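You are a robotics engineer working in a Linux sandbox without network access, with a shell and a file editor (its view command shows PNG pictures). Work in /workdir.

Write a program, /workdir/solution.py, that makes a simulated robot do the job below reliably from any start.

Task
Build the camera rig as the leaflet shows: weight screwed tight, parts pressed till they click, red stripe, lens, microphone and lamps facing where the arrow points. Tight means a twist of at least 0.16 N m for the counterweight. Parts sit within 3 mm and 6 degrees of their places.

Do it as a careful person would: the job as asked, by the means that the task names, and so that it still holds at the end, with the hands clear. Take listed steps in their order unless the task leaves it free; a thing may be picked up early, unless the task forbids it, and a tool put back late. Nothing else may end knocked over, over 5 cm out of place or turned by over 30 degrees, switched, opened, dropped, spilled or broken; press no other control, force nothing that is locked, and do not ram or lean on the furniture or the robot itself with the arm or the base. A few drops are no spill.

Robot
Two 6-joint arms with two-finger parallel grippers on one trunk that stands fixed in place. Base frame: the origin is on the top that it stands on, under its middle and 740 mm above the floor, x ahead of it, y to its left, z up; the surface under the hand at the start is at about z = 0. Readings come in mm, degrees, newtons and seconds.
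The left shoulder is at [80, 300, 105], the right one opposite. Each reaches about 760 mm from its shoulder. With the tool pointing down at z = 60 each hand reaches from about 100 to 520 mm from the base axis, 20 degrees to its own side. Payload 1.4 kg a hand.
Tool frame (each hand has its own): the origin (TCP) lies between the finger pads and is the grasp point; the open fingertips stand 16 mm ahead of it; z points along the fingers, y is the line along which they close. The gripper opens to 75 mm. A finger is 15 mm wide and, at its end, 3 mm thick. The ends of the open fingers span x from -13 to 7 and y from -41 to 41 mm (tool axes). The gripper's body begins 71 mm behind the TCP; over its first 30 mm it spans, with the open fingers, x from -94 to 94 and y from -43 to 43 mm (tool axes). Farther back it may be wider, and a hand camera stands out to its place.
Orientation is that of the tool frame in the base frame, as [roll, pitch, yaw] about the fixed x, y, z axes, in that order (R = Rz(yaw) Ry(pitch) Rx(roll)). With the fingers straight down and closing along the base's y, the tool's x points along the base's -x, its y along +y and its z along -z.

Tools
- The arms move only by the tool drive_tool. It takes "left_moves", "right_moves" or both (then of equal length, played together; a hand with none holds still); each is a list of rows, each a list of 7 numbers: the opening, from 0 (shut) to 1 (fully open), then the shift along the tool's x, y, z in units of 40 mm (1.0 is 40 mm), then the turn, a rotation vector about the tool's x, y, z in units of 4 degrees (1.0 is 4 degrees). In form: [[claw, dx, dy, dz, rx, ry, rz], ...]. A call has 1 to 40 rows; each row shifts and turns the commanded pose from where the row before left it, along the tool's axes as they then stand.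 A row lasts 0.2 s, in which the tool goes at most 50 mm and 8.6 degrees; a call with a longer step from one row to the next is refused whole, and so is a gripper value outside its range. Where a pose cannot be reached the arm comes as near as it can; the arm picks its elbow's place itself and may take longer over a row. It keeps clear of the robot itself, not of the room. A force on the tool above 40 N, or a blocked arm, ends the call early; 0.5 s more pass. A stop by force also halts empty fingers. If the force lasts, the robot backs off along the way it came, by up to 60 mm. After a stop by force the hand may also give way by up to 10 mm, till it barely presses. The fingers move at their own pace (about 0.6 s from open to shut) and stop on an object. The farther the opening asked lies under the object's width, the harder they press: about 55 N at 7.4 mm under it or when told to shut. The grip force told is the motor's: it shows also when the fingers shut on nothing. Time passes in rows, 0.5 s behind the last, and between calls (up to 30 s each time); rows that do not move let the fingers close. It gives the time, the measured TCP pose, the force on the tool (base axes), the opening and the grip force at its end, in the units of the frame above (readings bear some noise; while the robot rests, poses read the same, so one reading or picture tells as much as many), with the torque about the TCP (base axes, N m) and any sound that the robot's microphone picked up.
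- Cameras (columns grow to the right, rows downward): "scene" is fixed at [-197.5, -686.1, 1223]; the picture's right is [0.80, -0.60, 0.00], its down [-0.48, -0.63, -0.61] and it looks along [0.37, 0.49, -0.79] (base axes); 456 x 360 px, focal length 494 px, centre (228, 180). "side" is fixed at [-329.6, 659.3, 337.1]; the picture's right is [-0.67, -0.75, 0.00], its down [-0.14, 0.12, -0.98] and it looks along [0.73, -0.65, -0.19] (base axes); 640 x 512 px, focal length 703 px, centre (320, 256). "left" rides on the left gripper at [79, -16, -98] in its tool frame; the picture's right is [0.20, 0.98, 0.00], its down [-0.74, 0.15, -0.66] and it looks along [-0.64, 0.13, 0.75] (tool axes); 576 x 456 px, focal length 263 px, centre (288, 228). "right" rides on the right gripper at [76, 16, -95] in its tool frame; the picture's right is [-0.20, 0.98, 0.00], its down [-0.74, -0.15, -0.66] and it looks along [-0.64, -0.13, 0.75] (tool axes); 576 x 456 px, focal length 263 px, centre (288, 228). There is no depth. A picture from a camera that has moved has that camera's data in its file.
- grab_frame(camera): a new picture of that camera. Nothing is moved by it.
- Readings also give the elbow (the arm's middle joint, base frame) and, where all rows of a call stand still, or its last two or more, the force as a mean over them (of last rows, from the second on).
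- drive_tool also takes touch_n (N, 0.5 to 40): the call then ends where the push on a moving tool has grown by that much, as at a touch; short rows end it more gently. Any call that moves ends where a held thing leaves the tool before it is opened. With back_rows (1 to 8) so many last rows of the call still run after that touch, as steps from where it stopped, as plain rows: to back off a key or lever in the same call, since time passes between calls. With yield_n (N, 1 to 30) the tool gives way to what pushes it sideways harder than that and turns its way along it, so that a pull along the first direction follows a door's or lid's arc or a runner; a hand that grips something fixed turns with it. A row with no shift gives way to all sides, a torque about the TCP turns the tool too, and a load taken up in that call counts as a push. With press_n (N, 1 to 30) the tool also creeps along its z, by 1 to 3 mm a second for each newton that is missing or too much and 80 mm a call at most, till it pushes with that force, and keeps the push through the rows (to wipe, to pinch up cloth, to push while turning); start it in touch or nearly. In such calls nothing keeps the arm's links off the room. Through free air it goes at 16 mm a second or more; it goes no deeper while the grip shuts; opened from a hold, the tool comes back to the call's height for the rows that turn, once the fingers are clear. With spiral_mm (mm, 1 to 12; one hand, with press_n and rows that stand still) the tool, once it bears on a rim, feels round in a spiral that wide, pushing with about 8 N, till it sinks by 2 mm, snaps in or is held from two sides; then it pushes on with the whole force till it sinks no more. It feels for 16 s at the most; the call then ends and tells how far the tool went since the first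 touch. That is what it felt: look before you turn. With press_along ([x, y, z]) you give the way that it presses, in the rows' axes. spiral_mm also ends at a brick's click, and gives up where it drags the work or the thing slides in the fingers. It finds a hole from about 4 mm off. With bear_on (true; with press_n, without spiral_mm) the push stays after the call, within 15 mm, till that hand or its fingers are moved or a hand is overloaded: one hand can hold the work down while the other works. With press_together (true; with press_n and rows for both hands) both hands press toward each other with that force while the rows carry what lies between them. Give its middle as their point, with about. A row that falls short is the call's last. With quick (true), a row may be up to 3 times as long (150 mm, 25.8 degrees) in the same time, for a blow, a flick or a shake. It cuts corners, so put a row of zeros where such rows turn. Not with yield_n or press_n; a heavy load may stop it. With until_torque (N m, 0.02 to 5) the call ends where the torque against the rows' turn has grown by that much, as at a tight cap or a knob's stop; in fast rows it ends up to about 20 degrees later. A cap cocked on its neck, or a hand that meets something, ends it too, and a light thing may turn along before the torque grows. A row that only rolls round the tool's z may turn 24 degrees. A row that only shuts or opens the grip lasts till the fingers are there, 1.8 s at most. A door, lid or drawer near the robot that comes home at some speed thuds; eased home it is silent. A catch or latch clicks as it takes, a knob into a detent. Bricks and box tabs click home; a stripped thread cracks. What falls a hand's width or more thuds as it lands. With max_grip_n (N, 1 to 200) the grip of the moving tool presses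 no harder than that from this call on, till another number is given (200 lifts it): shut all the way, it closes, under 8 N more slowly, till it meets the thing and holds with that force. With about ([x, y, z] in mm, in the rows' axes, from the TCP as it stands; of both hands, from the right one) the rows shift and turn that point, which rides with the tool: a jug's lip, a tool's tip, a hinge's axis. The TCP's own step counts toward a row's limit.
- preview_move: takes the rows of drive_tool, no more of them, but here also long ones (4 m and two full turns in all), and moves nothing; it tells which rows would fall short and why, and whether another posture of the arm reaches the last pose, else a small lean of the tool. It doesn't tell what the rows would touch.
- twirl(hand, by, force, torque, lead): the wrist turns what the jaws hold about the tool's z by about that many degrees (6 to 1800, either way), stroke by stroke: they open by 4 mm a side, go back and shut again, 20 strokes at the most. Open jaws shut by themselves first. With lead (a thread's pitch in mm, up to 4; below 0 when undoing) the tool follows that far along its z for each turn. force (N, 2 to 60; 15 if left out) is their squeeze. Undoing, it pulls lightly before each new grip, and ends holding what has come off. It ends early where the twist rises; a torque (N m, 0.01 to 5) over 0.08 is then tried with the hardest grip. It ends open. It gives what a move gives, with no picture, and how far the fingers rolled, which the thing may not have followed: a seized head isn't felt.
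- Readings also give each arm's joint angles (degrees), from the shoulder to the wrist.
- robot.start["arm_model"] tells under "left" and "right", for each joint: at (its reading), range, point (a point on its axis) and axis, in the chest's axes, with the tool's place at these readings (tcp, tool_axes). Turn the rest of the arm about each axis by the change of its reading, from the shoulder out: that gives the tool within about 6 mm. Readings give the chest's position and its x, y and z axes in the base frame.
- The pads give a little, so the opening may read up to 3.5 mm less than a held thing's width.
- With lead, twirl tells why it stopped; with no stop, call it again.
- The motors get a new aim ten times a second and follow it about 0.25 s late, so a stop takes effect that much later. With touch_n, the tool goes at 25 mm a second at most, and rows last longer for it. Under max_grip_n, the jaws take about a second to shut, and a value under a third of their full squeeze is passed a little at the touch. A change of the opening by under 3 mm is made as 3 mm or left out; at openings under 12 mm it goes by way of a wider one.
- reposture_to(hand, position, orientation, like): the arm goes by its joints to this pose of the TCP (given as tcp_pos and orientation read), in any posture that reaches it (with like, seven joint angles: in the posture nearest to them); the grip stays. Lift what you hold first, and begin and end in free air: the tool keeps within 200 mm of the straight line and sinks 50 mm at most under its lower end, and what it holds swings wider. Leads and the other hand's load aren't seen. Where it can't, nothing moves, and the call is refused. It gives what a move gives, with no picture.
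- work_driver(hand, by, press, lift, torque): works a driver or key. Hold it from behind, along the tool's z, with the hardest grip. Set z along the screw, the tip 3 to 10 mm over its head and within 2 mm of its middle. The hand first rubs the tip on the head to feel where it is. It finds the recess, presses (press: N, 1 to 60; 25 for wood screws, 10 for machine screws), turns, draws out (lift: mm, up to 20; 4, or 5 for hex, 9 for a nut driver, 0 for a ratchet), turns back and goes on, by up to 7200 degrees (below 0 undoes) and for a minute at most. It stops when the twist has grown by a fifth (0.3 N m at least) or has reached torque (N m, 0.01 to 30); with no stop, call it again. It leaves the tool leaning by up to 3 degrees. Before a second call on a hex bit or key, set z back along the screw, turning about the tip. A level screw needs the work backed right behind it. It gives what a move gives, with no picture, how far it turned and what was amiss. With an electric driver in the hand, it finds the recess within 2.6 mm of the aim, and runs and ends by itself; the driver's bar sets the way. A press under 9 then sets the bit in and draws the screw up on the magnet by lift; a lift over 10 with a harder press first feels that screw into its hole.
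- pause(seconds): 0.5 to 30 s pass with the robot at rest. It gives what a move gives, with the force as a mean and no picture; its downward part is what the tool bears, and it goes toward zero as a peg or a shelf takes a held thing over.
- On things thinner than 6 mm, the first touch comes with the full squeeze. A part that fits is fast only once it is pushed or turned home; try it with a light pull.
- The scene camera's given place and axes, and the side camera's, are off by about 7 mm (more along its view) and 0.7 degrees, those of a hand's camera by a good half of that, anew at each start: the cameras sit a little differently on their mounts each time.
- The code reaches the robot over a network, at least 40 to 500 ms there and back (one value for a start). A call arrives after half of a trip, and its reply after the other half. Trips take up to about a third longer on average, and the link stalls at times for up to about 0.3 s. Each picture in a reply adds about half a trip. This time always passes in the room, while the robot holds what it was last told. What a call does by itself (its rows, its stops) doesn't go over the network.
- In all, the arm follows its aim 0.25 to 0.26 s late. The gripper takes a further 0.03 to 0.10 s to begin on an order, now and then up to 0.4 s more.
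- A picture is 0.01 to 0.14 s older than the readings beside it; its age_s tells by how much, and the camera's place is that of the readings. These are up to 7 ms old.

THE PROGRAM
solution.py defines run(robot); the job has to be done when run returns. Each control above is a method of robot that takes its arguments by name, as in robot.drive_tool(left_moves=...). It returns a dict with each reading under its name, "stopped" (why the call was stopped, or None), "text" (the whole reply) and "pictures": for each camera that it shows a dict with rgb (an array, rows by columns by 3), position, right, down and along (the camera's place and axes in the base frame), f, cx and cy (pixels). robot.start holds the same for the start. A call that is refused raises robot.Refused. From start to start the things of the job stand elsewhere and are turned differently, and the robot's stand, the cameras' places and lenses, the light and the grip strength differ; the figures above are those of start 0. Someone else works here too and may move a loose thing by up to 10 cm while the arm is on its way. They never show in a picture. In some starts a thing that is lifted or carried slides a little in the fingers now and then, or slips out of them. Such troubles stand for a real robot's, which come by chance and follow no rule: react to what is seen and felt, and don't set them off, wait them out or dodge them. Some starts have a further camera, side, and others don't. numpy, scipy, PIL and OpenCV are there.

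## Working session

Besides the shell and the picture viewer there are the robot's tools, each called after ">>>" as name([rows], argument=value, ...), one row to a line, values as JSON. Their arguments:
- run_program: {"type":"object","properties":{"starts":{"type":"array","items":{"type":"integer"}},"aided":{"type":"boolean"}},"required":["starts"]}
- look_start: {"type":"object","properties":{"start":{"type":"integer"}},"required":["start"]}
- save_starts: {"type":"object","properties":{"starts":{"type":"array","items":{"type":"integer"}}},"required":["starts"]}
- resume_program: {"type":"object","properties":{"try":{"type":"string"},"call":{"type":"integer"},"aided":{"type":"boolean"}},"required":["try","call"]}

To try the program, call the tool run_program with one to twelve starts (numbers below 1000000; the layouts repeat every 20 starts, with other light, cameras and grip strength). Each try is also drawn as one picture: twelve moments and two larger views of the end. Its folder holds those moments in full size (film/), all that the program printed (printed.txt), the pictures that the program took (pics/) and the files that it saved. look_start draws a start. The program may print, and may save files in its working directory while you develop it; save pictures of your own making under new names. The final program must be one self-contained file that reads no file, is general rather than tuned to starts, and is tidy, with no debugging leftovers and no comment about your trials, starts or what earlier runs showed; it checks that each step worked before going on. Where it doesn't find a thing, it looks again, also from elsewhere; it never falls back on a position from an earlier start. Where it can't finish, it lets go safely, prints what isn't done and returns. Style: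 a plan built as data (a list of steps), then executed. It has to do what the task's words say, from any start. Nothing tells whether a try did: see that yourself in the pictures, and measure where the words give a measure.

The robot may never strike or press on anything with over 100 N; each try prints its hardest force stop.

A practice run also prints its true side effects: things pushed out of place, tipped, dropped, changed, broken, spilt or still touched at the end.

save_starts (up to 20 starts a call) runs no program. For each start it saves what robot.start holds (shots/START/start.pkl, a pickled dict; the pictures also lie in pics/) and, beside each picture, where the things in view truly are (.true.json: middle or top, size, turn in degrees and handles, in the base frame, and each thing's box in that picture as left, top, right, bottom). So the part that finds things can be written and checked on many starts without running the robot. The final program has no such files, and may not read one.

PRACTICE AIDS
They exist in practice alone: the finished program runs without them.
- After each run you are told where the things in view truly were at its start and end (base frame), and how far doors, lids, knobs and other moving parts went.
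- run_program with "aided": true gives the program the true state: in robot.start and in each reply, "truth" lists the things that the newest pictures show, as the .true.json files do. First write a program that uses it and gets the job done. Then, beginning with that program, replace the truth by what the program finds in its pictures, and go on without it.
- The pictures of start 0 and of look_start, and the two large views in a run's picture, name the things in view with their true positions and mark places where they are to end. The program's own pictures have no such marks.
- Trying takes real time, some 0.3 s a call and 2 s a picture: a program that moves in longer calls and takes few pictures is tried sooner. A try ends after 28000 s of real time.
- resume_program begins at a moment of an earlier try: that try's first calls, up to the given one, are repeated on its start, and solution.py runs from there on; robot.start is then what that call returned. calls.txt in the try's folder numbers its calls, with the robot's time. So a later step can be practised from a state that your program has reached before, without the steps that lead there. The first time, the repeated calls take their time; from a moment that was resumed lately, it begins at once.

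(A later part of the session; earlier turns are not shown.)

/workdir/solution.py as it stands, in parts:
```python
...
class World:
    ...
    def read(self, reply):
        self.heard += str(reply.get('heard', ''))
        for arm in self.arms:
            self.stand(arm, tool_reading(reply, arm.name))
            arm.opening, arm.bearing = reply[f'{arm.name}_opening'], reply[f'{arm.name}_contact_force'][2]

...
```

View /workdir/v/a.png

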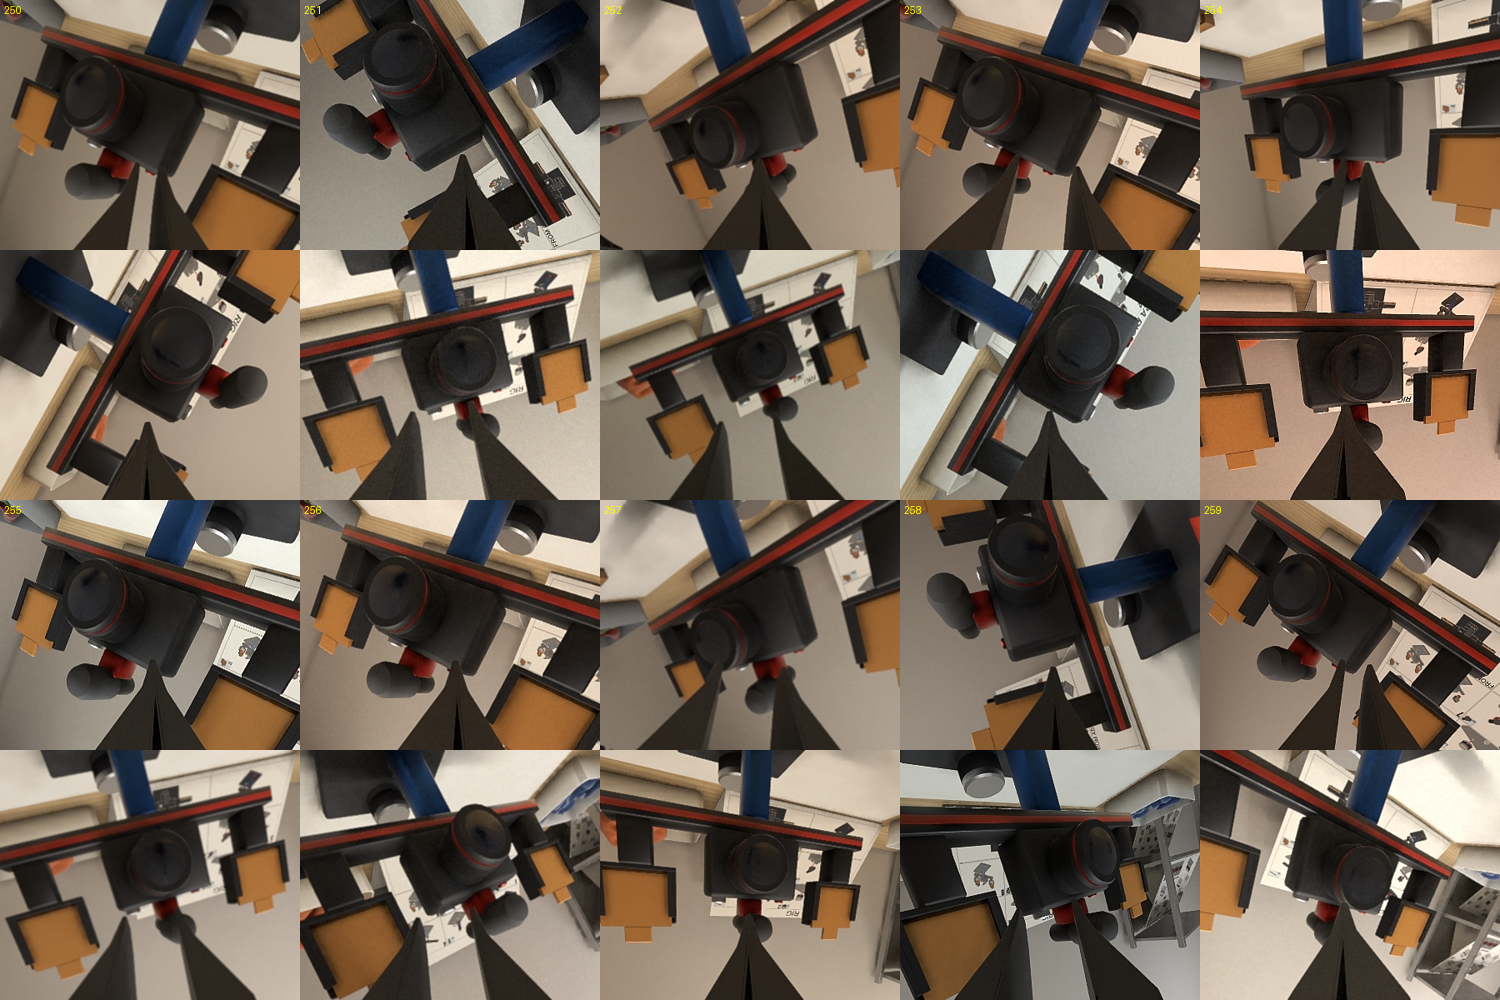

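```bash
cd /workdir && python - <<'EOF'
import ast,re,collections
s=open('solution.py').read(); t=ast.parse(s)
print('imports',[ast.unparse(n) for n in ast.walk(t) if isinstance(n,(ast.Import,ast.ImportFrom))])
names=[n.name for n in ast.walk(t) if isinstance(n,(ast.FunctionDef,ast.ClassDef))]+[x.id for n in t.body if isinstance(n,ast.Assign) for x in ast.walk(n.targets[0]) if isinstance(x,ast.Name)]
words=collections.Counter(re.findall(r'\w+',s))
print('unused',[n for n in names if words[n]<2 and not n.startswith('__')])
print('file/truth use',re.findall(r'\bopen\(|np\.load|imread|imwrite|pickle|truth',s))
print('longest line',max(map(len,s.split('\n'))))
EOF
grep -n "#" solution.py | grep -v -- "-----"; cat runs/027_start2*/printed.txt runs/028_start2*/printed.txt | sed 's/the [a-z]* slipped/X slipped/' | sort | uniq -c; grep -l slipped runs/02[78]_start2*/printed.txt | wc -l
```

```text
imports ['import copy', 'import itertools', 'import cv2', 'import numpy as np', 'from scipy import ndimage', 'from scipy.spatial.transform import Rotation']
unused []
file/truth use []
longest line 120
565:# By how many pixels light and blur may swell or shrink a whole outline.
674:# A finger's cross-sections: z, lowest x, highest x, thickness.
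779:    # The unknowns: joint offsets, sag and play under gravity, and small steps of
780:    # the base, of the camera's mount and of the tool (whatever else is left).
932:        # Extra room (mm) round things that are only roughly known.
934:        # Each arm's latest goal, with what it will cost to go there again after a setback; and those that had one.
1833:# Joint angles of the left arm, high above the table, from which its camera sees all of its half.
1843:# A line of sight, in a hand camera's frame, that is clear of the fingers.
2257:# How far a part goes over its peg before it has to be pressed.
2259:# The most force (N) that a part is pressed home with.
2483:# Degrees: a step in turning the counterweight, and how far it runs before the end of its thread is near.
2485:# The twist (N m) that is read, with the wrist's friction in it, when the counterweight is well tight.
2775:            except Exception as setback:  # A refused call or a failed reckoning is met like any other setback.
      8 Setback: X slipped out of the fingers.
      1 Setback: the camera did not go over its peg.
      1 Setback: the column did not go over its peg.
      1 Setback: the column did not stay on its peg.
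      1 Setback: the column met something over its seat.
      1 Setback: the foot is not where it was.
      1 Setback: the left arm did not get where it was sent.
      2 Setback: the rail is not where it was.
      1 Setback: the right arm did not get where it was sent.
      1 Setback: there is no clear way for the left arm.
6
```

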